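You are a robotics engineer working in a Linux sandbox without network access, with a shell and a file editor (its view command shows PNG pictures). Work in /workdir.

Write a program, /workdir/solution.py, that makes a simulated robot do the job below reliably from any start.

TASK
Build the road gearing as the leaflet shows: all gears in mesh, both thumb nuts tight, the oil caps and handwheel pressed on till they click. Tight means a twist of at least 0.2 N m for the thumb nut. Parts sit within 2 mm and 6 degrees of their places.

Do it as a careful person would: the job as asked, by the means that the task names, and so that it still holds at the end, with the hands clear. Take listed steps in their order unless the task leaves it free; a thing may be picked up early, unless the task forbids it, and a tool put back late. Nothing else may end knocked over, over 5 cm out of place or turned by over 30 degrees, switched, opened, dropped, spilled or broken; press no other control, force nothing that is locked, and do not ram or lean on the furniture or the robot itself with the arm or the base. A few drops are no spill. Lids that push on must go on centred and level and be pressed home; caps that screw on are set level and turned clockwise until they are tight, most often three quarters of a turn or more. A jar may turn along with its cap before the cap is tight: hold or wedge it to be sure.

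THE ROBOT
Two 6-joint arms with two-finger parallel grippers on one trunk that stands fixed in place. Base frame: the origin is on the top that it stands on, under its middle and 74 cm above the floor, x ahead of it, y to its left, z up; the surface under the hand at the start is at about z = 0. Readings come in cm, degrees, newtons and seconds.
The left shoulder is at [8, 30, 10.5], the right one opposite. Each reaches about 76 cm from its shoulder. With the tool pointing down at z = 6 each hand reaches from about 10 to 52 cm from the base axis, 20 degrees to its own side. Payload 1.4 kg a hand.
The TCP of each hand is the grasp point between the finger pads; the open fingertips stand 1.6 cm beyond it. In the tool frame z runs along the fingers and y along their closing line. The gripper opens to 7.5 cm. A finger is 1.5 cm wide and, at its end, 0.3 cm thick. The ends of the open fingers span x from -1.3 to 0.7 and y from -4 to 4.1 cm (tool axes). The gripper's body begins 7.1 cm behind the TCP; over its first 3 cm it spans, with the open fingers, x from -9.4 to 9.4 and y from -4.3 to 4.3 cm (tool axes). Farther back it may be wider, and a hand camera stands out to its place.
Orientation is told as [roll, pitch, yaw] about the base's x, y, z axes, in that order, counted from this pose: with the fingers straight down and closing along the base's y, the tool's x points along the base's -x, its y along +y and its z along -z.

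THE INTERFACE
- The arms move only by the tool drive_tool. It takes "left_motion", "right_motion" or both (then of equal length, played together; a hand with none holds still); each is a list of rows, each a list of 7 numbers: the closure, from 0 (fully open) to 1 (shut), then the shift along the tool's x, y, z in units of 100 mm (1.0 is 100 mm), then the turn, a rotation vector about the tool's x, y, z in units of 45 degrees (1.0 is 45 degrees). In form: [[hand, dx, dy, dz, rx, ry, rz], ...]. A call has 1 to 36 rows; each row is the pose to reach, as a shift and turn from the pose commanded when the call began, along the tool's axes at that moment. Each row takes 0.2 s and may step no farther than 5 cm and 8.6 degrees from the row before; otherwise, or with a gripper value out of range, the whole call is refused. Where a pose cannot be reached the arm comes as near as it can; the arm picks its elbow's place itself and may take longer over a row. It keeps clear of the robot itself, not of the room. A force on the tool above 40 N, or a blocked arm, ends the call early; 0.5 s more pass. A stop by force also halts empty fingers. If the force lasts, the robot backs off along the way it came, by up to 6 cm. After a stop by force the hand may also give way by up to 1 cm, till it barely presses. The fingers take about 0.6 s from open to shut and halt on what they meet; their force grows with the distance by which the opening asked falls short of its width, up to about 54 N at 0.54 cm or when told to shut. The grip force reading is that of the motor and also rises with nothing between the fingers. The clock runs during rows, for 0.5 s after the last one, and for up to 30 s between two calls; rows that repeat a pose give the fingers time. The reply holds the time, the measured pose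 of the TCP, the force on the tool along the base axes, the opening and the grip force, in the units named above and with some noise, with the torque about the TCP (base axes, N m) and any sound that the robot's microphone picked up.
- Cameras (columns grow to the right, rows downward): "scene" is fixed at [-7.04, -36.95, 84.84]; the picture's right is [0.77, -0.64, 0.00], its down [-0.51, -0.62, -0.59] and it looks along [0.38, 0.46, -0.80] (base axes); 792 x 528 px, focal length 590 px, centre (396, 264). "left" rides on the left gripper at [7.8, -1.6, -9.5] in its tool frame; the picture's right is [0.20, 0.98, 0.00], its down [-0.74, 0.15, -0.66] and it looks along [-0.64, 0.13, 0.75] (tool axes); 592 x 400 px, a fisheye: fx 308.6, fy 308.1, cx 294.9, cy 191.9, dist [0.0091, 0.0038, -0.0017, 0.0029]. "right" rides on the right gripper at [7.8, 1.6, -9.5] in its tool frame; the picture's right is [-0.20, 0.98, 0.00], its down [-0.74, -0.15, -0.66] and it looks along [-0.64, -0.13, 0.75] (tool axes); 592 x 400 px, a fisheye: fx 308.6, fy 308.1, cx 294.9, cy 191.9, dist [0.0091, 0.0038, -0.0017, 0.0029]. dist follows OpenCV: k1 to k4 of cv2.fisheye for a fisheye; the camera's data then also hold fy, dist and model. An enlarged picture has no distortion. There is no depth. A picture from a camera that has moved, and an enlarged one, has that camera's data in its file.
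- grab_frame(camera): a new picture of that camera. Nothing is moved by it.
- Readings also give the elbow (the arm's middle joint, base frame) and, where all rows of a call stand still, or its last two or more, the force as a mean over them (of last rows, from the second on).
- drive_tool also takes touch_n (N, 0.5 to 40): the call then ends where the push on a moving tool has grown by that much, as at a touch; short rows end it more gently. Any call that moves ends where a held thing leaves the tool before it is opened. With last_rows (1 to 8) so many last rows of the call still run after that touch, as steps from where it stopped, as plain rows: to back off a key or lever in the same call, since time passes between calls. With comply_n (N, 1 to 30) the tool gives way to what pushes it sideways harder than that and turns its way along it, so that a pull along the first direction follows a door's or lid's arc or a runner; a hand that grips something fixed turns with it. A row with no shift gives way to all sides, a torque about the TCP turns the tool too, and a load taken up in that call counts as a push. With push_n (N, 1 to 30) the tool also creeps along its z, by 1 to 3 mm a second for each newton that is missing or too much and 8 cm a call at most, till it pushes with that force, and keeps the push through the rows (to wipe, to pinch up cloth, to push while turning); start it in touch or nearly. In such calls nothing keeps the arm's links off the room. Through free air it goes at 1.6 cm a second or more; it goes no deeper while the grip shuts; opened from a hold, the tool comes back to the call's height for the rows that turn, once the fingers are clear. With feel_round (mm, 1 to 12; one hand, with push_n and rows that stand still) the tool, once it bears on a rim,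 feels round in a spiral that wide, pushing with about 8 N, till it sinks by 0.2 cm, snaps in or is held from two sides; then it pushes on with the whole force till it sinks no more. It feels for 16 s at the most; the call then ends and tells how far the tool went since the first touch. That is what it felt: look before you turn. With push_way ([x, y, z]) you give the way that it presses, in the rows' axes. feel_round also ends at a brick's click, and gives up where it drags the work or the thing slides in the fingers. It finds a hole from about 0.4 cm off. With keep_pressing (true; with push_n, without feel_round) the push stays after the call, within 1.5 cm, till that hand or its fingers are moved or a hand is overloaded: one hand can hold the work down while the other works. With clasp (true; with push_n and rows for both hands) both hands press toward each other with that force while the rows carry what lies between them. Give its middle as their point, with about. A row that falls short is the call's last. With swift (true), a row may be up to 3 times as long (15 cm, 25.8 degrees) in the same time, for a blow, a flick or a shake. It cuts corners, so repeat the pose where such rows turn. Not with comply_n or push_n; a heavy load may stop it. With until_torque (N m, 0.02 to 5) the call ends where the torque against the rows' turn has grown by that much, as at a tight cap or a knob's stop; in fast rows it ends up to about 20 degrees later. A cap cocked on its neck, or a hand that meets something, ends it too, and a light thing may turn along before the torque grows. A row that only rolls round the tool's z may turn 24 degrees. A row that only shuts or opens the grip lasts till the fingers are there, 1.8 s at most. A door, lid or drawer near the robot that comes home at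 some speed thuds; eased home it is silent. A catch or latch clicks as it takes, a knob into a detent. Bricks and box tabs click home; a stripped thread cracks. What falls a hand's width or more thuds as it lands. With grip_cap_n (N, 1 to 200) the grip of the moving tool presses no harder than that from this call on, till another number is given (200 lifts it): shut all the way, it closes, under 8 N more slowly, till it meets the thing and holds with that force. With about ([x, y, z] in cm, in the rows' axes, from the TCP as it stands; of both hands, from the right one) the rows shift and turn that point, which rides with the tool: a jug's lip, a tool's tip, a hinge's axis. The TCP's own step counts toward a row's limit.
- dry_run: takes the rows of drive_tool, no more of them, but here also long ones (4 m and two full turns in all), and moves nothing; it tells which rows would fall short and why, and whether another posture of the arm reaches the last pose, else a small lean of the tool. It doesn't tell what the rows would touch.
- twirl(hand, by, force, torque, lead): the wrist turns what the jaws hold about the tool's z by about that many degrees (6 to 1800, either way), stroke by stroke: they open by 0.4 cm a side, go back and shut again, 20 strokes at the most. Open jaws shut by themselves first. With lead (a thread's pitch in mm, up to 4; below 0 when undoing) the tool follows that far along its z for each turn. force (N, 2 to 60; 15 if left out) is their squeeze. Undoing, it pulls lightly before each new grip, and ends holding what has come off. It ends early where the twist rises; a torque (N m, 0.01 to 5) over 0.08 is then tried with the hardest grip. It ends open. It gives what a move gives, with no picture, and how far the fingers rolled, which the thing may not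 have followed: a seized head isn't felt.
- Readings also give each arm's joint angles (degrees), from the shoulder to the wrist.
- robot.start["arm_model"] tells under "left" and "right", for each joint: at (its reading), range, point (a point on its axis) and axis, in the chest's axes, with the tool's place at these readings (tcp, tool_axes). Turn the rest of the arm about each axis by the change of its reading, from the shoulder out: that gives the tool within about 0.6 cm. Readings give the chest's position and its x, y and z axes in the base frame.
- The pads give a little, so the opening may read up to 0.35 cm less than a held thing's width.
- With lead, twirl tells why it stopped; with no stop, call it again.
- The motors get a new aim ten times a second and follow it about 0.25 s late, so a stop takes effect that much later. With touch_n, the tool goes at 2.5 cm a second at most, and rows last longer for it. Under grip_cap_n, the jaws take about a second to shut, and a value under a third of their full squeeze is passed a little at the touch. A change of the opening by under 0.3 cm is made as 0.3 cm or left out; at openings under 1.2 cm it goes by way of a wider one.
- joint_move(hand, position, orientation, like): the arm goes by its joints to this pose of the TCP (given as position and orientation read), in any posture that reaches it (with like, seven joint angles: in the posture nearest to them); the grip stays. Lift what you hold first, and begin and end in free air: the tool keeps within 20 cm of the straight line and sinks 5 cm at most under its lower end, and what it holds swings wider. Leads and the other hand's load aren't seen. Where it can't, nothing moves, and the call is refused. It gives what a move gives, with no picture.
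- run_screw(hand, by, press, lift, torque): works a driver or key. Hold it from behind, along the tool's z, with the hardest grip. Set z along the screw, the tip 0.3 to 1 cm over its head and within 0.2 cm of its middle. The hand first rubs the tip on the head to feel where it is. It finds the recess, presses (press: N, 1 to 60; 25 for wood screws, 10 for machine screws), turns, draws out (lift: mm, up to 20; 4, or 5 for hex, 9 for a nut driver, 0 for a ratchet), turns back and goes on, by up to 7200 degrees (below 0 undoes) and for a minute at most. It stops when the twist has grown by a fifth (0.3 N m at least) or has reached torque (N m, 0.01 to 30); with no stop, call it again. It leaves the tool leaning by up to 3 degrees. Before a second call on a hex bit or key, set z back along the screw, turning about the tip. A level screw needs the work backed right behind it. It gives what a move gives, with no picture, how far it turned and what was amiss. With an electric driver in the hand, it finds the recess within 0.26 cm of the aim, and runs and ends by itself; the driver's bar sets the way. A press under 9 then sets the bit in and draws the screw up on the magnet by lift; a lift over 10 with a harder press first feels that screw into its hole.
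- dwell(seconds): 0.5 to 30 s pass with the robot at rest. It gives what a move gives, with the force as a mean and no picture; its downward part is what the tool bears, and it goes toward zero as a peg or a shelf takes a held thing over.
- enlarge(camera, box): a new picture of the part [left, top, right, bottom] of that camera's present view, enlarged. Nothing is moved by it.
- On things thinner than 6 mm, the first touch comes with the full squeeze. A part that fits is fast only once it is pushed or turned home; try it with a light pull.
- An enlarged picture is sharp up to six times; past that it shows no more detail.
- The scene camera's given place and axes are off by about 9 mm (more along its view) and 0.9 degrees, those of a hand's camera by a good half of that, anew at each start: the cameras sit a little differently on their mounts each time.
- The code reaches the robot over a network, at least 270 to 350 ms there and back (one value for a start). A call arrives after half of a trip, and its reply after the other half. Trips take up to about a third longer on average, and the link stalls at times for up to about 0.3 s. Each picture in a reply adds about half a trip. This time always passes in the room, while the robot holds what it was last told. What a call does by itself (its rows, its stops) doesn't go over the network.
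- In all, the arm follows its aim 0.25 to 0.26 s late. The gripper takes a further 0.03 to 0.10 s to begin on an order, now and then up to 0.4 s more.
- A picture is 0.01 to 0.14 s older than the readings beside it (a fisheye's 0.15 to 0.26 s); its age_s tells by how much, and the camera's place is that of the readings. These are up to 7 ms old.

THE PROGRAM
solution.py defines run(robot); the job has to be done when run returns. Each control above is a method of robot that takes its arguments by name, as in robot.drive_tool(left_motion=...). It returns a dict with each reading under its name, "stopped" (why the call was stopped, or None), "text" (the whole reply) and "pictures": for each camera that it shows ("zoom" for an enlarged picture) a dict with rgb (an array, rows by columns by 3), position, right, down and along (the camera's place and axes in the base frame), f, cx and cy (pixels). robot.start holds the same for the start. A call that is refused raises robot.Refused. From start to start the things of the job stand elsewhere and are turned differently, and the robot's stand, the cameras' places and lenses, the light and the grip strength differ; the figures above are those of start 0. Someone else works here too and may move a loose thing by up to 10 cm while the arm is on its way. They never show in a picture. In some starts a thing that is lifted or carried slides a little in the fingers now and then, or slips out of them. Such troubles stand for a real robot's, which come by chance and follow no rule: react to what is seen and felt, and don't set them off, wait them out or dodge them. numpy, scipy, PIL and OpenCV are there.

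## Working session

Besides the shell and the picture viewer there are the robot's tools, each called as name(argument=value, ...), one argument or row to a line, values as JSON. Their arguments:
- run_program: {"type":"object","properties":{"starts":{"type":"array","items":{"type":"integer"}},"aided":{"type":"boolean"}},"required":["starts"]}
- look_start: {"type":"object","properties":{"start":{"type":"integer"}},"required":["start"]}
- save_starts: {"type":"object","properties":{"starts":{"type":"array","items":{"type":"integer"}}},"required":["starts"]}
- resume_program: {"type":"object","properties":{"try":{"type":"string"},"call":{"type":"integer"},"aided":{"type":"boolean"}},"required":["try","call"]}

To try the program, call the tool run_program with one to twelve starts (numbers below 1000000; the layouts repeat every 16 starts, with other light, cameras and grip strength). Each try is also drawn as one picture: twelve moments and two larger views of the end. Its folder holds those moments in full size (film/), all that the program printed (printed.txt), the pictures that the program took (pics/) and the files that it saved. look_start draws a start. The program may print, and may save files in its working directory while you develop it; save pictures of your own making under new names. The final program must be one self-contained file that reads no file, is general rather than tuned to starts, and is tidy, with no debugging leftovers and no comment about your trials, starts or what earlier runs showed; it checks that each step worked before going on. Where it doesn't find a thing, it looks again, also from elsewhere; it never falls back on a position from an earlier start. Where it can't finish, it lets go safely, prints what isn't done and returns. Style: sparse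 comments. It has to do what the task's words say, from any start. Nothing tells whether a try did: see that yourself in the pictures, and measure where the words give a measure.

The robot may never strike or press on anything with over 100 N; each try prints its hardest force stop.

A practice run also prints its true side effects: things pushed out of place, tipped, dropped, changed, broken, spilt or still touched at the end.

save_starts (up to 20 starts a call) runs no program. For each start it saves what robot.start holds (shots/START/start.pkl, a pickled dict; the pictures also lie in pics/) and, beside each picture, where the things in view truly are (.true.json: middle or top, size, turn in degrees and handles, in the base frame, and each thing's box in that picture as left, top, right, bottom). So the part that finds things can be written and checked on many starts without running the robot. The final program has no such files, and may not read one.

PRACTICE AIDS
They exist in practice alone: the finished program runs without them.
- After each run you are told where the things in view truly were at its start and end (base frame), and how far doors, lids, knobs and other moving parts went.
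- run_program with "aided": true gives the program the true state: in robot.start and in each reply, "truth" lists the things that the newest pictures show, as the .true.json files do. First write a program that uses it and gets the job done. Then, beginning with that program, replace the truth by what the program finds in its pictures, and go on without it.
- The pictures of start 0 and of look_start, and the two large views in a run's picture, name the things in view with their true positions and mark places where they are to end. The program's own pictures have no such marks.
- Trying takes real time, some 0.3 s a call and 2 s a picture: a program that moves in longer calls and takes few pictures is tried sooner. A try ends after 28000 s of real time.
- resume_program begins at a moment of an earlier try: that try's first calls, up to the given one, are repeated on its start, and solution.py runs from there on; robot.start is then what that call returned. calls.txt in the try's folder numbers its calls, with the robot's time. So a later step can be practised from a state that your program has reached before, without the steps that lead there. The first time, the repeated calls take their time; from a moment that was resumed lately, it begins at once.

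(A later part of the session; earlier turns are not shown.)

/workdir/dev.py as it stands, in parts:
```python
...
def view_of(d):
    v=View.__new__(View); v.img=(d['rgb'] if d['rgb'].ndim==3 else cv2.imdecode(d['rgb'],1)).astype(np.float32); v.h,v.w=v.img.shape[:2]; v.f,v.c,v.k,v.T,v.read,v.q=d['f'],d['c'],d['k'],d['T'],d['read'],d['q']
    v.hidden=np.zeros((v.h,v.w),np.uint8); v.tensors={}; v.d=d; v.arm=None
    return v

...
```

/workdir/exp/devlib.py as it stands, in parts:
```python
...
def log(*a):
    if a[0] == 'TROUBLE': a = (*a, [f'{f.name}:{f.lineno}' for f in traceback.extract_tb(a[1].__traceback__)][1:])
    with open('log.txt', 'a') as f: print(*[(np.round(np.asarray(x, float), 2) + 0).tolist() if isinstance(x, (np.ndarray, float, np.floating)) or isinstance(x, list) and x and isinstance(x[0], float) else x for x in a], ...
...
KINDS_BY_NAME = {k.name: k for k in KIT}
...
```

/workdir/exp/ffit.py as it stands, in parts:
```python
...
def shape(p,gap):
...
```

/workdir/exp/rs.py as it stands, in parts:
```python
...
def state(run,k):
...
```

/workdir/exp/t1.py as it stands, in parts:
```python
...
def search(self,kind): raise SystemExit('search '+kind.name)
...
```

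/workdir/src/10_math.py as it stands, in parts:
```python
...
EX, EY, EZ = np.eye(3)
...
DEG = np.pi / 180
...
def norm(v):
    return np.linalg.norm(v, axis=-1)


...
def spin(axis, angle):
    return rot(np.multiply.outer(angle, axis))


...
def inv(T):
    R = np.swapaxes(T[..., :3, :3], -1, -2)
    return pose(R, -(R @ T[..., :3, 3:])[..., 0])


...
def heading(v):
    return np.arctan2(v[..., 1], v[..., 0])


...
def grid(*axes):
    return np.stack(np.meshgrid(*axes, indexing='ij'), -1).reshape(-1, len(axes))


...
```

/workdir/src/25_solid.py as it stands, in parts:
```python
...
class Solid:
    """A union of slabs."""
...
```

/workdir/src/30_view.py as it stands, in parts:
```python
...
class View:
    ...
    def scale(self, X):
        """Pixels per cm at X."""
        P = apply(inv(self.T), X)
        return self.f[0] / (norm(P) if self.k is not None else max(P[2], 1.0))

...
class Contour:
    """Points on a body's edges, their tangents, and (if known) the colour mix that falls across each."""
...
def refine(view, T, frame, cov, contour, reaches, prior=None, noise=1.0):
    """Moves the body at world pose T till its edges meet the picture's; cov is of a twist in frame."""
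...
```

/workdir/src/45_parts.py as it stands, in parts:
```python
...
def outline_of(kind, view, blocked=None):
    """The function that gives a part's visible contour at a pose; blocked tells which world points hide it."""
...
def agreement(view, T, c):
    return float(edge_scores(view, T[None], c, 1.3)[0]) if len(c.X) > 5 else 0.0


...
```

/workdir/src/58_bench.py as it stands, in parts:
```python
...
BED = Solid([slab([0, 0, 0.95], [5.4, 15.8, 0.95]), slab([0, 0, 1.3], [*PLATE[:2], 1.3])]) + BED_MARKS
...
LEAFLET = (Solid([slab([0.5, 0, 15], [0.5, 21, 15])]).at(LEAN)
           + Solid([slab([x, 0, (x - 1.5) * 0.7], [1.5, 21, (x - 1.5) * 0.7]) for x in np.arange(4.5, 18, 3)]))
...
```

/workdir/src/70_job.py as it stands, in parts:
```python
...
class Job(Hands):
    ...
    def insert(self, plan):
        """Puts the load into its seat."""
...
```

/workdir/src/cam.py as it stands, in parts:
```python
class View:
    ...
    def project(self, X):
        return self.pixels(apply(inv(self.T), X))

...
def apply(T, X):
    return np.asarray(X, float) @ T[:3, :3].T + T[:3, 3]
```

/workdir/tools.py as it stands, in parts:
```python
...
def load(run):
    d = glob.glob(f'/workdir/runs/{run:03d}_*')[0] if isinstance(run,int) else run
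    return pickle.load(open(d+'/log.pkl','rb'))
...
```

View /workdir/v/a.png

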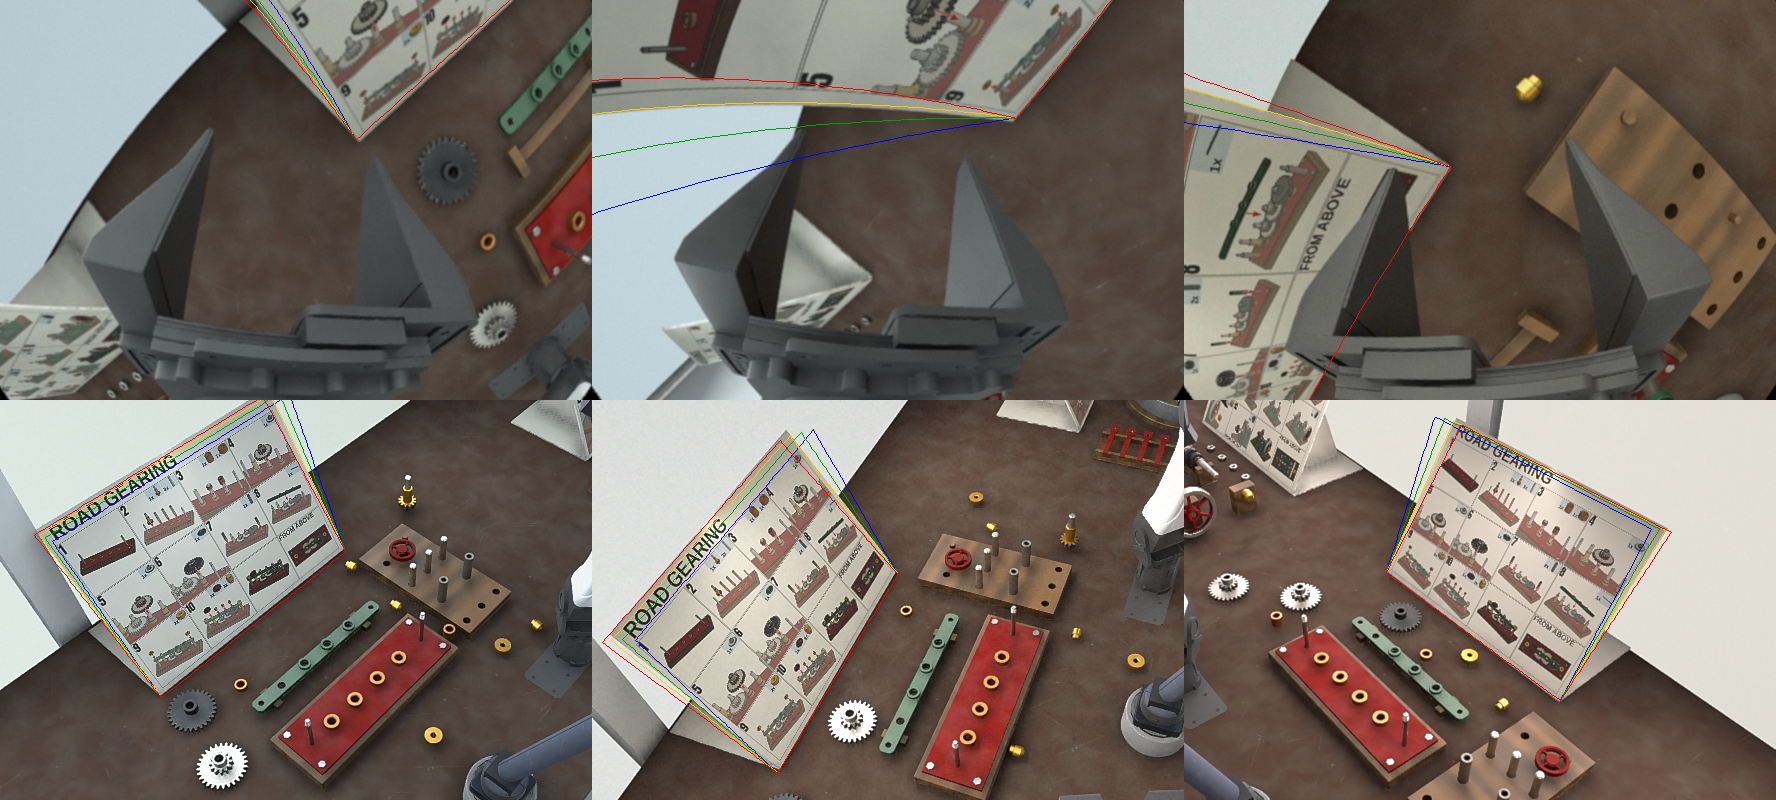

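```bash
cd /workdir && sed -n 1,204p src/30_view.py
```

```text
# ---------------------------------------------------------------- pictures

class View:
    """A picture with its lens model; T is the camera's pose in the world."""

    def __init__(self, pic, arm=None):
        self.img, self.arm = np.asarray(pic['rgb'], np.float32), arm
        self.h, self.w = self.img.shape[:2]
        u, _, vt = np.linalg.svd(np.array([pic['right'], pic['down'], pic['along']], float).T)
        self.read = self.T = pose(u @ vt, pic['position'])
        self.f = np.array([pic['f'], pic.get('fy', pic['f'])], float)
        self.k = np.array(pic['dist'], float) if pic.get('model') == 'fisheye' else None
        self.c = np.array([pic['cx'], pic['cy']], float) - 0.5
        self.hidden = np.zeros((self.h, self.w), np.uint8)
        self.tensors = {}

    def pixels(self, P):
        if self.k is None:
            return self.c + self.f * P[..., :2] / np.maximum(P[..., 2:], 0.3)
        r = np.maximum(norm(P[..., :2]), 1e-9)
        a = np.arctan2(r, P[..., 2])
        s, k = np.minimum(a * a, 1.7), self.k
        d = a * (1 + s * (k[0] + s * (k[1] + s * (k[2] + s * k[3]))))
        return self.c + self.f * P[..., :2] * (d / r)[..., None]

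    def project(self, X):
        return self.pixels(apply(inv(self.T), X))

    def rays(self, uv):
        q = (np.asarray(uv, float) - self.c) / self.f
        if self.k is None:
            return unit(np.concatenate([q, np.ones_like(q[..., :1])], -1)) @ self.T[:3, :3].T
        d = np.maximum(norm(q), 1e-9)
        a, k = d, self.k
        for _ in range(5):
            s = a * a
            a = d / (1 + s * (k[0] + s * (k[1] + s * (k[2] + s * k[3]))))
        return np.concatenate([q * (np.sin(a) / d)[..., None], np.cos(a)[..., None]], -1) @ self.T[:3, :3].T

    def on_plane(self, uv, z):
        d = self.rays(uv)
        return self.T[:3, 3] + d * ((z - self.T[2, 3]) / np.minimum(d[..., 2:], -1e-3))

    def scale(self, X):
        """Pixels per cm at X."""
        P = apply(inv(self.T), X)
        return self.f[0] / (norm(P) if self.k is not None else max(P[2], 1.0))

    def sample(self, uv, img=None):
        img = self.img if img is None else img
        flat = np.asarray(uv, np.float32).reshape(-1, 2)
        padded = np.concatenate([flat, np.zeros((-len(flat) % 512 + 512, 2), np.float32)]).reshape(-1, 512, 2)
        out = cv2.remap(img, padded, None, cv2.INTER_LINEAR, borderMode=cv2.BORDER_REPLICATE)
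        return out.reshape((-1,) + img.shape[2:])[:len(flat)].reshape(np.shape(uv)[:-1] + img.shape[2:])

    def inside(self, uv, margin=2):
        return np.all((uv > margin) & (uv < np.array([self.w, self.h]) - 1 - margin), -1)

    def shows(self, uv, margin=2):
        return self.inside(uv, margin) & (self.sample(uv, self.hidden) == 0)

    def paint(self, mask, X, grow=0, value=1):
        """Marks the convex hull of the world points X."""
        P = apply(inv(self.T), X)
        P = P[P[:, 2] > 0.5]
        if len(P) > 2:
            hull = cv2.convexHull(np.clip(self.pixels(P), -4000, 4000).round().astype(np.int32))
            cv2.fillConvexPoly(mask, hull, value)
            if grow >= 1:
                cv2.polylines(mask, [hull], True, value, int(2 * grow))

    def cover(self, solid, grow=0):
        """The mask of the pixels that a solid covers."""
        mask = np.zeros((self.h, self.w), np.uint8)
        for X in solid.corners():
            self.paint(mask, X, grow)
        return mask

    def tensor(self, sigma):
        """Colour edge strength and direction as a doubled-angle vector."""
        sigma = 0.7 * 1.4 ** round(np.log(max(sigma, 0.7) / 0.7) / np.log(1.4))
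        if sigma not in self.tensors:
            img = cv2.GaussianBlur(np.sqrt(self.img + 8), (0, 0), sigma)
            gx, gy = (cv2.Sobel(img, cv2.CV_32F, *d, scale=sigma / 8) for d in ((1, 0), (0, 1)))
            t = np.stack([(gx * gx - gy * gy).sum(2), 2 * (gx * gy).sum(2)], 2)
            m = np.sqrt(norm(t))[..., None] + 1e-6
            self.tensors[sigma] = t / (m * (m + EDGE_LEVEL)) * (self.hidden == 0)[..., None]
        return self.tensors[sigma]


EDGE_LEVEL = 0.25


@dataclass
class Contour:
    """Points on a body's edges, their tangents, and (if known) the colour mix that falls across each."""
    X: np.ndarray
    D: np.ndarray
    mix: np.ndarray = None
    check: object = None


def image_normals(view, M, c):
    uv = view.pixels(apply(M, c.X))
    t = unit(view.pixels(apply(M, c.X + 0.01 * c.D)) - uv)
    return uv, np.stack([-t[:, 1], t[:, 0]], 1)


def trace(view, uv, n, reach, mix=None):
    """Offset along n and strength of the best edge near each point."""
    step = 0.5 if reach < 10 else 1.0
    s = np.arange(-np.ceil(reach) - 3, np.ceil(reach) + 3.01, step)
    line, t = uv[:, None] + s[None, :, None] * n[:, None], n[:, None, ::-1] * [1, -1]
    colours = sum(view.sample(line + k * t) for k in (-1.2, 0, 1.2)) / 3
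    slope = gaussian_filter1d(colours, max(0.9, reach / 8) / step, axis=1, order=1) / step
    g = norm(slope) if mix is None else -(slope * mix[:, None]).sum(2)
    peak = np.zeros_like(g, bool)
    peak[:, 1:-1] = (g[:, 1:-1] >= g[:, :-2]) & (g[:, 1:-1] >= g[:, 2:]) & (np.abs(s[1:-1]) <= reach)
    merit = np.where(peak, np.maximum(g, 0) ** (0.6 if mix is None else 1) * np.exp(-0.7 * (s / reach) ** 2), 0)
    i, k = np.clip(merit.argmax(1), 1, len(s) - 2), np.arange(len(g))
    a, b, c = g[k, i - 1], g[k, i], g[k, i + 1]
    sub = np.clip(0.5 * (a - c) / np.minimum(a - 2 * b + c, -1e-9), -1, 1)
    return s[i] + sub * step, np.where(merit[k, i] > 0, b, 0)


@dataclass
class Fit:
    T: np.ndarray
    cov: np.ndarray
    support: float
    count: int
    score: float = 0.0


def refine(view, T, frame, cov, contour, reaches, prior=None, noise=1.0):
    """Moves the body at world pose T till its edges meet the picture's; cov is of a twist in frame."""
    C, F = inv(view.T) @ frame, inv(frame) @ (T if prior is None else prior)
    d, info = untwist(inv(frame) @ T @ inv(F)), np.linalg.inv(cov)
    H, support, count = info, 0.0, 0
    for reach in reaches:
        M = C @ twist(d) @ F
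        c = contour(view.T @ M)
        uv, n = image_normals(view, M, c)
        seen = view.shows(uv, reach / 2 + 2)
        if seen.sum() < 6:
            return Fit(T, cov, 0.0, 0)
        X, uv, n = c.X[seen], uv[seen], n[seen]
        offset, strength = trace(view, uv, n, reach, None if c.mix is None else c.mix[seen])
        found = uv + offset[:, None] * n
        weight = np.clip((strength - 1.0) / (strength + 3.0), 0, 1) * view.shows(found)
        if c.check:
            weight = weight * c.check(view, found, n, seen)
        width = max(0.22 * reach, 0.4)
        for _ in range(4):
            steps = d + np.vstack([np.zeros(6), 1e-4 * np.eye(6)])
            e = ((view.pixels(apply(C @ twist(steps) @ F, X)) - found) * n).sum(-1)
            J, e = (e[1:] - e[0]).T / 1e-4, e[0]
            w = weight / (1 + (e / width) ** 2) ** 1.5 / max(noise, width) ** 2
            H = J.T @ (J * w[:, None]) + info
            d = d - np.linalg.solve(H, J.T @ (w * e) + info @ d)
        good = (weight > 0.2) & (np.abs(e) < max(0.45 * reach, 0.8))
        support, count = good.mean(), good.sum()
    return Fit(frame @ twist(d) @ F, np.linalg.inv(H), support, count)


def edge_scores(view, poses, c, sigma):
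    """How well the contour lies on edges, for each of the similar world poses."""
    M = inv(view.T) @ poses
    _, n = image_normals(view, M[len(M) // 2], c)
    uv = view.pixels(apply(M, c.X))
    doubled = np.stack([n[:, 0] ** 2 - n[:, 1] ** 2, 2 * n[:, 0] * n[:, 1]], 1)
    value = (view.sample(uv, view.tensor(sigma)) * doubled).sum(-1)
    seen = view.shows(uv)
    return (value * seen).sum(1) / (seen.sum(1) + 0.15 * len(n) + 1)


def scatter(n):
    """Evenly spread points in the cube from -1 to 1 of seven dimensions, the middle one at the centre."""
    k = np.arange(n)[:, None] - n // 2
    return (0.5 + k * [0.8191725, 0.6710436, 0.4142136, 0.7320508, 0.2360680, 0.5497005, 0.6457513]) % 1 * 2 - 1


def search(view, T, frame, c, span, count=500, roll=0.0, keep=4):
    """The pose where the contour fits best, within twists of up to span in frame and a roll about its own z."""
    F, size = inv(frame) @ T, view.scale(frame[:3, 3])
    lever = np.sqrt((norm(apply(F, c.X)) ** 2).mean())
    gain = size * np.array([1, 1, 1, lever, lever, lever, norm(c.X[:, :2]).mean()])
    seeds, span = np.zeros((1, 7)), np.append(span, roll)
    for _ in range(4):
        widths = np.sort(2 * span * gain)[::-1]
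        step = max((widths[:n].prod() / (count / len(seeds))) ** (1 / n) for n in (1, 2, 3, 4))
        d = (seeds[:, None] + scatter(count // len(seeds)) * span).reshape(-1, 7)
        poses = frame @ twist(d[:, :6]) @ F @ pose(spin(EZ, d[:, 6]))
        scores = edge_scores(view, poses, c, max(0.45 * step, 1.0))
        best, span, seeds = poses[scores.argmax()], np.minimum(span, 1.1 * step / gain), []
        if step < max(2.5, 0.05 * size):
            break
        for _ in range(keep):
            seeds.append(d[scores.argmax()])
            scores = np.where((np.abs(d - seeds[-1]) <= span + 1e-9).all(1), -9, scores)
        seeds = np.array(seeds)
    return best
```

```bash
cd /workdir && sed -n 1,227p src/45_parts.py; awk '/^CHECKPOINT 0 /{exit} 1' runs/028_start216/log.txt | grep -B4 -E "found.*\[2[0-4]\.[0-9]+, -3[4-8]" | cut -c1-120 | head -50
```

```text
# ---------------------------------------------------------------- shapes of the parts

MODULE = 0.25
TOOTH = np.array([[-0.31, 0.215], [0.0, 0.185], [0.13, 0.14], [0.25, 0.075]])


def turned_edges(outline, eye, step, plain=()):
    """Creases and outlines, as seen from eye, of a section (radius, height) turned about z."""
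    a, b = outline, np.roll(outline, -1, 0)
    normal = unit((b - a)[:, ::-1] * [1, -1])
    far, side, X, D = max(norm(eye[:2]), 1e-6), heading(eye), [np.zeros((0, 3))], [np.zeros((0, 3))]
    for k, (r, z) in enumerate(outline):
        if r > 0 and r not in plain:
            t = around(int(np.clip(2 * np.pi * r / step, 10, 44)))
            both = normal[[k - 1, k]]
            facing = both[:, :1] * (far * np.cos(t - side) - r) + both[:, 1:] * (eye[2] - z) > 0
            sharp, convex = both[0] @ both[1] < 0.8, both[0, 0] * both[1, 1] > both[0, 1] * both[1, 0]
            t = t[facing.all(0) & sharp | (facing[0] != facing[1]) & convex]
            X.append(r * ring(t) + z * EZ)
            D.append(ring(t + np.pi / 2))
        length = norm(b[k] - a[k])
        if normal[k, 0] > 0.2 and length > 0.2 and r not in plain:
            c = (r - normal[k, 1] / normal[k, 0] * (eye[2] - z)) / far
            n = int(length / step) + 1
            along = a[k] + (np.arange(n)[:, None] + 0.5) / n * (b[k] - a[k])
            for t in side + np.arccos(c) * np.array([-1, 1]) if abs(c) < 1 else ():
                X.append(along[:, :1] * ring(t) + along[:, 1:] * EZ)
                D.append(np.tile(unit((b[k, 0] - r) * ring(t) + (b[k, 1] - z) * EZ), (n, 1)))
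    return np.concatenate(X), np.concatenate(D)


def tooth_edges(teeth, z):
    pitch, rise = teeth * MODULE / 2, np.array([-0.14, 0.02, 0.16])
    width = [np.interp(rise + d, *TOOTH.T) for d in (0, 0.01)]
    flank = np.stack([pitch + rise, width[0], z + 0 * rise], 1)
    along = unit(np.stack([0.01 + 0 * rise, width[1] - width[0], 0 * rise], 1))
    X = np.concatenate([flank, flank * [1, -1, 1], [[pitch + MODULE, 0, z]]])
    D = np.concatenate([along, along * [1, -1, 1], [EY]])
    turns = pose(spin(EZ, around(teeth)))
    return apply(turns, X).reshape(-1, 3), apply(turns, D).reshape(-1, 3)


def circle_edges(centre, r, n):
    return centre + r * ring(around(n)), ring(around(n) + np.pi / 2)


class Turned:
    """A part that is round about its z axis, with its foot at z = 0. Wheels are (teeth, low, high)."""
    likely = 0.38

    def __init__(self, name, colours, outline, grips, wheels=(), two_ended=False):
        self.name, self.colours, self.outline, self.grips = name, colours.split(), np.array(outline, float), grips
        self.wheels, self.two_ended = wheels, two_ended
        self.height = self.outline[:, 1].max()
        self.middle = self.height / 2 * EZ
        drums = [(max(a[0], b[0]), a[1], b[1]) for a, b in zip(outline, outline[1:]) if b[1] > a[1] + 0.2]
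        drums += [((n + 2) * MODULE / 2, low, high) for n, low, high in wheels]
        self.drums = [(r, low if low > 0.2 else 0, high if high < self.height - 0.2 else self.height) for r, low, high in drums]
        self.solid = self.matt = Solid(drum(*d) for d in self.drums)
        self.radius = max(d[0] for d in self.drums)
        self.extent = np.hypot(self.radius, self.height / 2)
        self.skin = np.concatenate([np.zeros((1, 3))] + [r * ring(around(int(8 + 4 * r))) + z * EZ for r, low, high in self.drums
                                                         for z in np.linspace(low, high, int((high - low) / 1.2) + 2)])
        section = np.zeros((450, 220), np.uint8)
        whole = self.outline * 50 + [10, 10]
        cv2.fillPoly(section, [np.where(whole[:, :1] > 10, whole, whole * [0, 1]).round().astype(np.int32)], 1)
        self.section = cv2.erode(section, np.ones((5, 5), np.uint8)) > 0
        self.roots = [round(n * MODULE / 2 - 0.3, 2) for n, _, _ in wheels]
        self.blurred = Turned(name, colours, [(r + 0.3 * (r in self.roots), z) for r, z in outline], grips) if wheels else self

    def width(self, z):
        return 2 * max(r for r, low, high in self.drums if low <= z <= high)

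    def contains(self, X):
        r, z = norm(X[..., :2]), X[..., 2]
        inside = self.section[np.clip(z * 50 + 10.5, 0, 449).astype(int), np.clip(r * 50 + 10.5, 0, 219).astype(int)]
        for k, (n, low, high) in enumerate(self.wheels):
            rise = r - n * MODULE / 2
            half = np.interp(rise, *TOOTH.T, right=0) - 0.03 if k == 0 else 9.0 * (rise < MODULE)
            inside |= (z > low + 0.03) & (z < high - 0.03) & (rise > -0.4) & (r * np.abs(wrap(heading(X), 2 * np.pi / n)) < half)
        return inside

    def edges(self, eye, step):
        parts = [turned_edges(self.outline, eye, step, self.roots)]
        for n, low, high in self.wheels[:1]:
            near, back = (high - 0.03, low + 0.06) if eye[2] > low else (low + 0.03, high - 0.06)
            X, D = tooth_edges(n, back)
            parts += [tooth_edges(n, near), (X[::2], D[::2])]
        return map(np.concatenate, zip(*parts))


class Bridge:
    """The bearing bridge, with the world's x and y as it is mounted."""
    name, colours, wheels, two_ended = 'bearing bridge', ['green'], (), False
    height, extent, radius, likely = 1.48, 14.0, 1.2, 0.33
    middle, half = np.array([0, -0.115, 0.4]), np.array([1.2, 13.815, 0.4])
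    boss = np.array([[1.2, 0.8], [1.05, 0.8], [1.05, 1.48], [0.7, 1.48], [0.62, 1.4], [0.62, 0.8]])
    holes = [(STUD_Y[0], 0.44), (BUSH_Y[0], 0.62), (STUD_Y[1], 0.44)]
    solid = matt = Solid([slab(middle, half, 0.8)] + [drum(1.05, 0.8, 1.48, 0, y) for y in BUSH_Y[1:]])
    skin = np.concatenate([grid([-1.2, 1.2], np.linspace(-13.8, 13.6, 44), [0, 0.8]), grid([-0.8, 0.8], BUSH_Y[1:], [1.48])])

    def contains(self, X):
        off = np.hypot(X[..., 0], np.abs(X[..., 1:2] - BUSH_Y).min(-1))
        return (self.solid.distance(X, 0.1) < -0.04) & (off > 0.66)

    def edges(self, eye, step):
        t, y = around(24) + np.pi / 24, np.linspace(-12.9, 12.7, int(np.clip(12 / step, 24, 70)))
        rim = np.concatenate([np.sign(ring(t)) * (self.half - 0.8) + 0.8 * ring(t) + self.middle[1] * EY, grid([-1.2, 1.2], y, [0])])
        along = np.concatenate([ring(t + np.pi / 2), np.tile(EY, (2 * len(y), 1))])
        parts = [(rim + z * EZ, along) for z in (0, 0.8)]
        parts += [circle_edges([0, y, 0.8 * (eye[2] > 0.4)], r, 16) for y, r in self.holes]
        for y in BUSH_Y[1:]:
            X, D = turned_edges(self.boss, eye - y * EY, step, [1.2])
            parts.append((X + y * EY, D))
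        return map(np.concatenate, zip(*parts))


class Block:
    """The wooden block in which the axles and pillars come."""
    wheels, middle, half = (), np.array([0, 0, 1.0]), np.array([12.5, 6.0, 1.0])
    holes = np.concatenate([grid([-10.5], [-4.2, 0, 4.2], [2]), [[8, 3.5, 2]]])
    axles, pillars = grid([1.5], [-4.2, 0, 4.2], [0.4]), grid([-4.5], [-3.5, 3.5], [2])
    solid = Solid([slab(middle, half), drum(0.5, 2, 2.8, 9.5, -3.5)])
    marks = Solid([drum(0.7, 1.9, 2, x, y) for x, y, _ in holes] + solid.slabs[1:])

    def contains(self, X):
        return self.solid.distance(X, 0.1) < -0.04

    def edges(self, eye, step):
        long, short = grid(np.linspace(-12, 12, 40), [-6, 6], [2]), grid([-12.5, 12.5], np.linspace(-5.6, 5.6, 20), [2])
        parts = [(long, np.tile(EX, (80, 1))), (short, np.tile(EY, (40, 1)))] + [circle_edges(c, 0.7, 18) for c in self.holes]
        return map(np.concatenate, zip(*parts))


def bored(outside, bore):
    top = outside[-1][1]
    return [(bore + 0.08, 0), *outside, (bore + 0.08, top), (bore, top - 0.08), (bore, 0.08)]


def tube(radius, height, bore):
    return bored([(radius - 0.05, 0), (radius, 0.05), (radius, height - 0.05), (radius - 0.05, height)], bore)


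AXLE = Turned('stub axle', 'grey', [(0, 0), (0.44, 0), (0.6, 0.16), (0.6, 6.34), (0.44, 6.5), (0, 6.5)], [5.2, 4.2, 3.25], two_ended=True)
PINION = Turned('pinion shaft', 'yellow grey bright', [(0, 0), (0.44, 0), (0.6, 0.16), (0.6, 1.55), (1.2, 1.55), (1.2, 2.45), (0.9, 2.45), (0.9, 5.5),
                                 (0.6, 5.5), (0.6, 7.98), (0.43, 8.15), (0, 8.15)], [6.7, 4.4], [(12, 1.55, 2.45)])
SHORT = Turned('short spacer', 'yellow bright', tube(1, 1, 0.62), [0.85], two_ended=True)
TALL = Turned('tall spacer', 'yellow bright', tube(1, 2, 0.62), [1.2], two_ended=True)
DOUBLE = Turned('double gear', 'grey', bored([(3.2, 0), (3.2, 0.9), (1.2, 0.9), (1.2, 2), (1, 2), (1, 3.1), (0.95, 3.15)], 0.62), [2.88],
                [(28, 0, 0.9), (12, 0.9, 2)])
FINAL = Turned('final drive gear', 'grey', bored([(3.2, 0), (3.2, 0.9), (1.1, 0.9), (1.1, 2.1), (1.05, 2.15)], 0.62), [1.8], [(28, 0, 0.9)])
PILLAR = Turned('pillar', 'grey', tube(0.8, 5.2, 0.44), [4.0, 2.6], two_ended=True)
NUT = Turned('thumb nut', 'yellow bright', bored([(0.72, 0), (0.72, 0.55), (1.36, 0.55), (1.36, 1.44)], 0.44), [1.2])
CAP = Turned('oil cap', 'yellow bright', [(0, 0), (0.5, 0), (0.6, 0.1), (0.6, 0.6), (0.75, 0.6), (0.85, 0.69), (0.85, 1.71), (0.76, 1.8),
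                                          (0.69, 1.8), (0.56, 1.96), (0.38, 2.09), (0.2, 2.16), (0, 2.19)], [1.25])
WHEEL = Turned('handwheel', 'red', [(0.62, 0.08), (0.7, 0), (0.94, 0), (1, 0.06), (1, 1.2), (1.89, 1.2), (1.96, 1), (2.33, 1), (2.4, 1.07), (2.4, 1.77),
                                    (2.33, 1.84), (1.96, 1.84), (1.89, 1.63), (1, 1.63), (0.9, 1.84), (0, 1.84), (0, 1.5), (0.62, 1.5)], [1.5])
BRIDGE, BLOCK = Bridge(), Block()
PINION.matt = Solid([drum(1.5, 1.55, 2.45), drum(0.9, 2.45, 5.5), drum(0.45, 8.05, 8.15)])
KIT = {PINION: 1, AXLE: 3, SHORT: 1, TALL: 1, DOUBLE: 2, FINAL: 1, PILLAR: 2, BRIDGE: 1, NUT: 2, WHEEL: 1, CAP: 3}
RIVAL = {SHORT: TALL, TALL: SHORT, DOUBLE: FINAL, FINAL: DOUBLE}


# ---------------------------------------------------------------- finding a part's pose

RAY_STEPS = np.concatenate([[0.06, 0.12], np.arange(0.2, 3, 0.14), np.arange(3, 11, 0.3)])


def outline_of(kind, view, blocked=None):
    """The function that gives a part's visible contour at a pose; blocked tells which world points hide it."""
    def contour(T):
        eye = apply(inv(T), view.T[:3, 3])
        X, D = kind.edges(eye, 9 / np.clip(view.scale(apply(T, kind.middle)), 30, 70))
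        keep = view.inside(view.project(apply(T, X)), -0.25 * view.h) & (np.abs((unit(eye - X) * D).sum(1)) < 0.97)
        X, D = X[keep], D[keep]
        rays = X[:, None] + RAY_STEPS[:, None] * unit(eye - X)[:, None]
        keep = ~kind.contains(rays[:, :34]).any(1)
        if blocked and keep.any():
            keep[keep] = ~blocked(apply(T, rays[keep])).any(1)
        return Contour(X[keep], D[keep])
    return contour


def agreement(view, T, c):
    return float(edge_scores(view, T[None], c, 1.3)[0]) if len(c.X) > 5 else 0.0


def tooth_phase(view, T, kind, wheel, blocked):
    """The turn about the part's axis at which a tooth of that wheel points along its x, and how plainly it shows."""
    n, _, high = wheel
    eye, turns = apply(inv(T), view.T[:3, 3]), np.linspace(-1, 1, 25)[:-1] * np.pi / n
    X, D = tooth_edges(n, high if eye[2] > high else wheel[1])
    rays = X[:, None] + RAY_STEPS[:, None] * unit(eye - X)[:, None]
    keep = ~kind.contains(rays[:, 2:34]).any(1) & ~blocked(apply(T, rays)).any(1)
    if keep.sum() < 10:
        return 0.0, 0.0
    sigma = 0.04 * view.scale(T[:3, 3])
    scores = edge_scores(view, T @ pose(spin(EZ, turns)), Contour(X[keep], D[keep]), sigma)
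    return turns[scores.argmax()], scores.max() - np.median(scores)


def locate(view, kind, T, span, doubt, blocked, axes=np.eye(3), effort=700):
    """Fits a part near pose T. Span is how far to search and doubt the prior's spread, as twists about its middle."""
    frame, cov = pose(axes, apply(T, kind.middle)), np.diag(np.square(doubt))
    size, contour = view.scale(frame[:3, 3]), outline_of(kind, view, blocked)
    c = contour(T)
    if len(c.X) < 8:
        return Fit(T, cov, 0.0, 0)
    some = np.argsort(scatter(len(c.X))[:, 0])[:130]
    roll = np.pi / kind.wheels[0][0] if kind.wheels else 0.0
    found = search(view, T, frame, Contour(c.X[some], c.D[some]), span, effort * (3 if roll else 1), roll)
    if roll:
        T = pose(aligning(found[:3, 2], T[:3, 2]) @ found[:3, :3], T[:3, 3])
        cov = cov + np.pad(np.outer(axes.T @ T[:3, 2], axes.T @ T[:3, 2]), (3, 0))
    reaches = np.maximum(np.array([0.11, 0.07, 0.04]) * size, [3, 2, 1.5])

    def fit_from(start, reaches):
        fit = refine(view, start, frame, cov, contour, reaches, T)
        fit.score = agreement(view, fit.T, contour(fit.T))
        return fit
    fits = [fit_from(found, reaches)]
    # Close by, chamfers show as twin edges, of which the fit may have taken the wrong ones.
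    if size > 45 and fits[0].support < 0.75 and not roll:
        fits += [fit_from(T, reaches)] + [fit_from(shifted(fits[0].T, view.T[:3, :3] @ d), reaches[[1, 2, 2]]) for d in 0.1 * ring(around(6))]
    return max(fits, key=lambda fit: fit.score + fit.support)


    guess short spacer  0.44 0.22 0.41
    guess tall spacer lies 0.43 0.25 0.23
    guess pinion shaft lies 0.42 0.08 0.18
    guess short spacer lies 0.42 0.21 0.23
  found None [22.5, -35.88, 0.0] 0.55
--
    guess pinion shaft  0.57 0.07 0.22
    guess oil cap lies 0.35 0.19 0.34
    guess short spacer lies 0.34 0.13 0.15
    guess short spacer  0.3 0.21 0.35
  found None [21.75, -36.25, 0.0] 0.55
```

```bash
cd /workdir && awk '/^CHECKPOINT 0 /{exit} 1' runs/028_start216/log.txt | grep -B14 -E "found.*\[2[0-4]\.[0-9]+, -3[4-8]" | cut -c1-120 | head -40; cat > exp/l4.py <<'EOF'
import sys; sys.path.insert(0,'exp')
from rs import *
L=pickle.load(open('runs/028_start216/log.pkl','rb'))
ims=[];seen=set()
for k,d in enumerate(L[:130]):
    if d['tag']=='guess' and norm(d['fit'][:2,3]-[22.1,-35.8])<3:
        v=view_of(d); print(k,d['kind'],d['fit'][:3,3].round(2),round(d['score'],2))
        im=np.ascontiguousarray(v.img[...,::-1].astype(np.uint8)); kind=KINDS_BY_NAME[d['kind']]
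        for p in v.project(apply(d['fit'],outline_of(kind,v)(d['fit']).X)): cv2.circle(im,tuple(p.round().astype(int)),1,(255,0,0),-1)
        c=v.project(np.array([22.1,-35.8,.7])); h=int(4*v.scale(np.array([22.1,-35.8,.7])))
        ims.append(cv2.resize(cv2.getRectSubPix(im,(2*h,2*h),tuple(c)),(300,300)))
ims=ims[:12]
cv2.imwrite('v/a.png',np.vstack([np.hstack(ims[k:k+6]+[np.zeros_like(ims[0])]*(6-len(ims[k:k+6]))) for k in range(0,len(ims),6)]))
EOF
./py exp/l4.py
```

```text
    guess short spacer lies 0.79 0.27 0.47
    guess oil cap lies 0.75 0.41 0.73
    guess oil cap  0.69 0.37 0.53
    guess short spacer  0.67 0.3 0.57
    guess tall spacer  0.52 0.29 0.48
    guess tall spacer lies 0.52 0.28 0.36
  found oil cap [17.59, -37.61, 0.86] 0.73
  found None [18.0, -37.88, 0.0] 0.55
    guess pinion shaft  0.57 0.06 0.19
    guess oil cap lies 0.5 0.18 0.27
    guess short spacer  0.44 0.22 0.41
    guess tall spacer lies 0.43 0.25 0.23
    guess pinion shaft lies 0.42 0.08 0.18
    guess short spacer lies 0.42 0.21 0.23
  found None [22.5, -35.88, 0.0] 0.55
--
    guess pinion shaft lies 0.4 0.15 0.27
    guess pinion shaft lies 0.39 0.14 0.26
    guess short spacer  0.38 0.03 0.12
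  found None [30.0, -23.0, 0.0] 0.55
sweep [32.75, 23.5, 0.0] ['thumb nut']
   #101 explore
sweep [9.75, 2.75, 0.0] ['thumb nut']
   #102 explore
sweep [22.25, -35.75, 0.0] ['thumb nut']
   #103 explore
    guess pinion shaft  0.57 0.07 0.22
    guess oil cap lies 0.35 0.19 0.34
    guess short spacer lies 0.34 0.13 0.15
    guess short spacer  0.3 0.21 0.35
  found None [21.75, -36.25, 0.0] 0.55
66 pinion shaft [ 20.87 -35.73  -0.01] 0.06
67 oil cap [ 23.24 -35.15   0.87] 0.18
68 short spacer [ 21.6  -35.74  -0.  ] 0.22
69 tall spacer [ 22.63 -36.74   1.02] 0.25
70 pinion shaft [ 23.61 -34.47   0.92] 0.08
71 short spacer [ 22.11 -36.13   1.01] 0.21
104 pinion shaft [ 20.64 -35.51  -0.02] 0.07
105 oil cap [ 21.91 -35.97   0.84] 0.19
106 short spacer [ 21.15 -36.45   1.  ] 0.13
107 short spacer [ 21.43 -35.7   -0.01] 0.21
```

View /workdir/v/a.png

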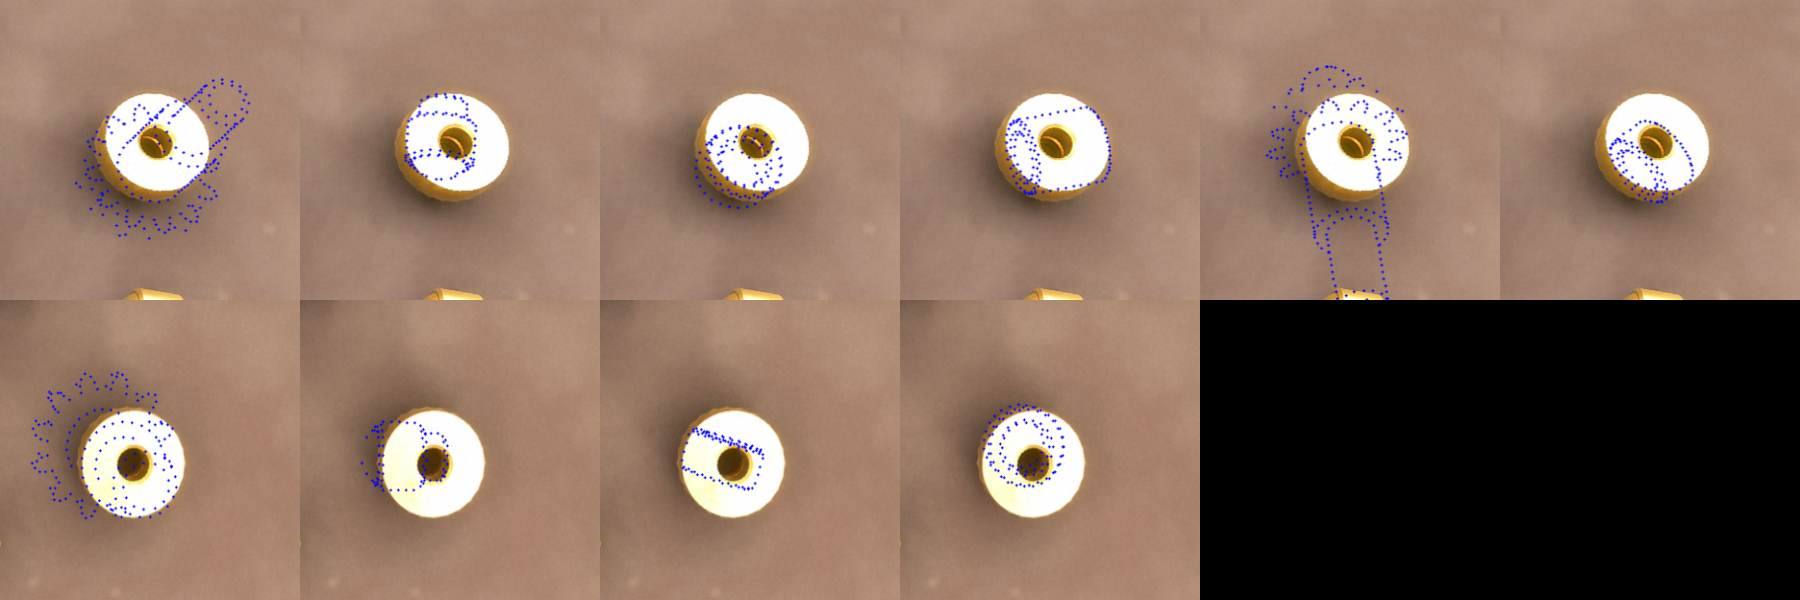

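```bash
cd /workdir
cat > exp/l5.py <<'EOF'
import sys; sys.path.insert(0,'exp')
from rs import *
import glob
from scipy.optimize import minimize
def leaf(job):
    f=job.furniture; nb=len(BED.slabs); Lf=Solid(f.slabs[nb:nb+len(LEAFLET.slabs)]); return Lf.T[0]@inv(LEAFLET.T[0])
def contour(w,l,lean):
    s=np.linspace(0.03,.97,30)
    X=np.concatenate([grid([0],(2*s-1)*w,[0,l]),grid([0],[-w,w],s*l)]); D=np.concatenate([np.tile(EY,(60,1)),np.tile(EZ,(60,1))])
    R=spin(EY,lean*DEG); return Contour(X@R.T+[0,0,0.2],D@R.T)
data=[]
for r in sorted(glob.glob('runs/028_*')+glob.glob('runs/025_*')+glob.glob('runs/023_*')):
    job=state(r.split('/')[1],0); v=job.scene; v.img=cv2.imread(sorted(glob.glob(f'{r}/pics/*scene.png'))[1])[...,::-1].astype(np.float32); v.tensors={}; v.hidden=np.zeros(v.img.shape[:2],np.uint8)
    data.append((r,v,leaf(job)))
def fit(v,T,c):
    S=search(v,T,T,c,[2.5,4,0,0,0,.09],3000); f=refine(v,S,T,np.diag([1,1,.01,.001,.001,.05])**2,lambda _:c,[4,3,2],S); return f,agreement(v,f.T,c)
for w,l,lean in [(21,30,30),(21,31,30),(21,32,30),(21,33,30),(20.5,31,30),(21.5,31,30),(21,31,28),(21,31,32),(21,32,28),(21,32,32)]:
    print(w,l,lean,np.mean([fit(v,T,contour(w,l,lean))[1] for r,v,T in data]).round(3))
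for r,v,T in data:
    f,s=fit(v,T,contour(21,31.5,30)); print(r[5:],T[:2,3].round(1),f.T[:2,3].round(1),round(heading(f.T[:3,0])/DEG,1),round(s,2),round(f.support,2))
EOF
./py exp/l5.py
```

```text
Traceback (most recent call last):
  File "/workdir/exp/l5.py", line 13, in <module>
    job=state(r.split('/')[1],0); v=job.scene; v.img=cv2.imread(sorted(glob.glob(f'{r}/pics/*scene.png'))[1])[...,::-1].astype(np.float32); v.tensors={}; v.hidden=np.zeros(v.img.shape[:2],np.uint8)
                                                                ~~~~~~~~~~~~~~~~~~~~~~~~~~~~~~~~~~~~~~~~~^^^
IndexError: list index out of range
```

```bash
cd /workdir && sed -i "s|^    job=state(r.split('/')\[1\],0); v=job.scene|    if len(glob.glob(f'{r}/pics/*scene.png'))<2: continue\n&|" exp/l5.py && ./py exp/l5.py; du -sh runs; df -h . | tail -1
```

```text
21 30 30 0.685
21 31 30 0.589
21 32 30 0.549
21 33 30 0.549
20.5 31 30 0.549
21.5 31 30 0.483
21 31 28 0.599
21 31 32 0.576
21 32 28 0.54
21 32 32 0.532
025_start1 [24.7  0.8] [24.8  0.5] 0.0 0.7 0.99
025_start11 [23.3  2. ] [23.6  1.8] -2.1 0.51 0.73
025_start14 [24.9  2.4] [25.   2.5] -0.4 0.49 0.76
025_start15 [24.5  0.2] [24.8  0.4] -0.1 0.54 0.72
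028_start210 [24.5  0.9] [24.8  0.5] 0.1 0.66 0.91
028_start212 [24.4  0.6] [24.8  0.4] -0.0 0.56 0.75
028_start213 [24.9  0.3] [25.1 -0.3] -0.1 0.52 0.74
028_start216 [24.7  0.9] [24.8  0.6] 0.1 0.67 0.9
028_start217 [24.7  0.4] [22.8  1.7] -0.1 0.4 0.62
028_start220 [25.6  3.4] [25.6  3. ] 1.1 0.63 0.8
028_start221 [25.5  1.3] [25.3  1.3] 1.8 0.49 0.72
028_start222 [24.7  2.7] [23.5  3. ] 0.6 0.52 0.68
3.5G	runs
/dev/vda        252G  5.2G   76G   7% /
```

```bash
cd /workdir && sed -i 's/^for w,l,lean in .*/for w,l,lean in [(21,29.2,30),(21,29.7,30),(21,30.2,30),(20.8,29.7,30),(21.2,29.7,30),(21,29.7,29),(21,29.7,31),(21,29.7,32)]:/; s/contour(21,31.5,30)/contour(21,29.7,30)/' exp/l5.py && ./py exp/l5.py
```

```text
21 29.2 30 0.587
21 29.7 30 0.627
21 30.2 30 0.69
20.8 29.7 30 0.58
21.2 29.7 30 0.617
21 29.7 29 0.61
21 29.7 31 0.653
21 29.7 32 0.665
025_start1 [24.7  0.8] [24.8  0.5] 0.1 0.71 1.0
025_start11 [23.3  2. ] [23.6  1.8] -2.1 0.6 0.8
025_start14 [24.9  2.4] [25.   2.5] -0.4 0.62 0.85
025_start15 [24.5  0.2] [24.8  0.4] -0.1 0.62 0.88
028_start210 [24.5  0.9] [24.8  0.5] 0.1 0.67 1.0
028_start212 [24.4  0.6] [24.8  0.4] -0.0 0.62 0.84
028_start213 [24.9  0.3] [25.1 -0.3] -0.1 0.62 0.82
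028_start216 [24.7  0.9] [24.8  0.6] 0.1 0.69 0.96
028_start217 [24.7  0.4] [25.5  0. ] -0.2 0.47 0.71
028_start220 [25.6  3.4] [25.6  3. ] 1.1 0.68 0.86
028_start221 [25.5  1.3] [25.3  1.3] 1.8 0.6 0.85
028_start222 [24.7  2.7] [25.5  2.4] -1.0 0.63 0.72
```

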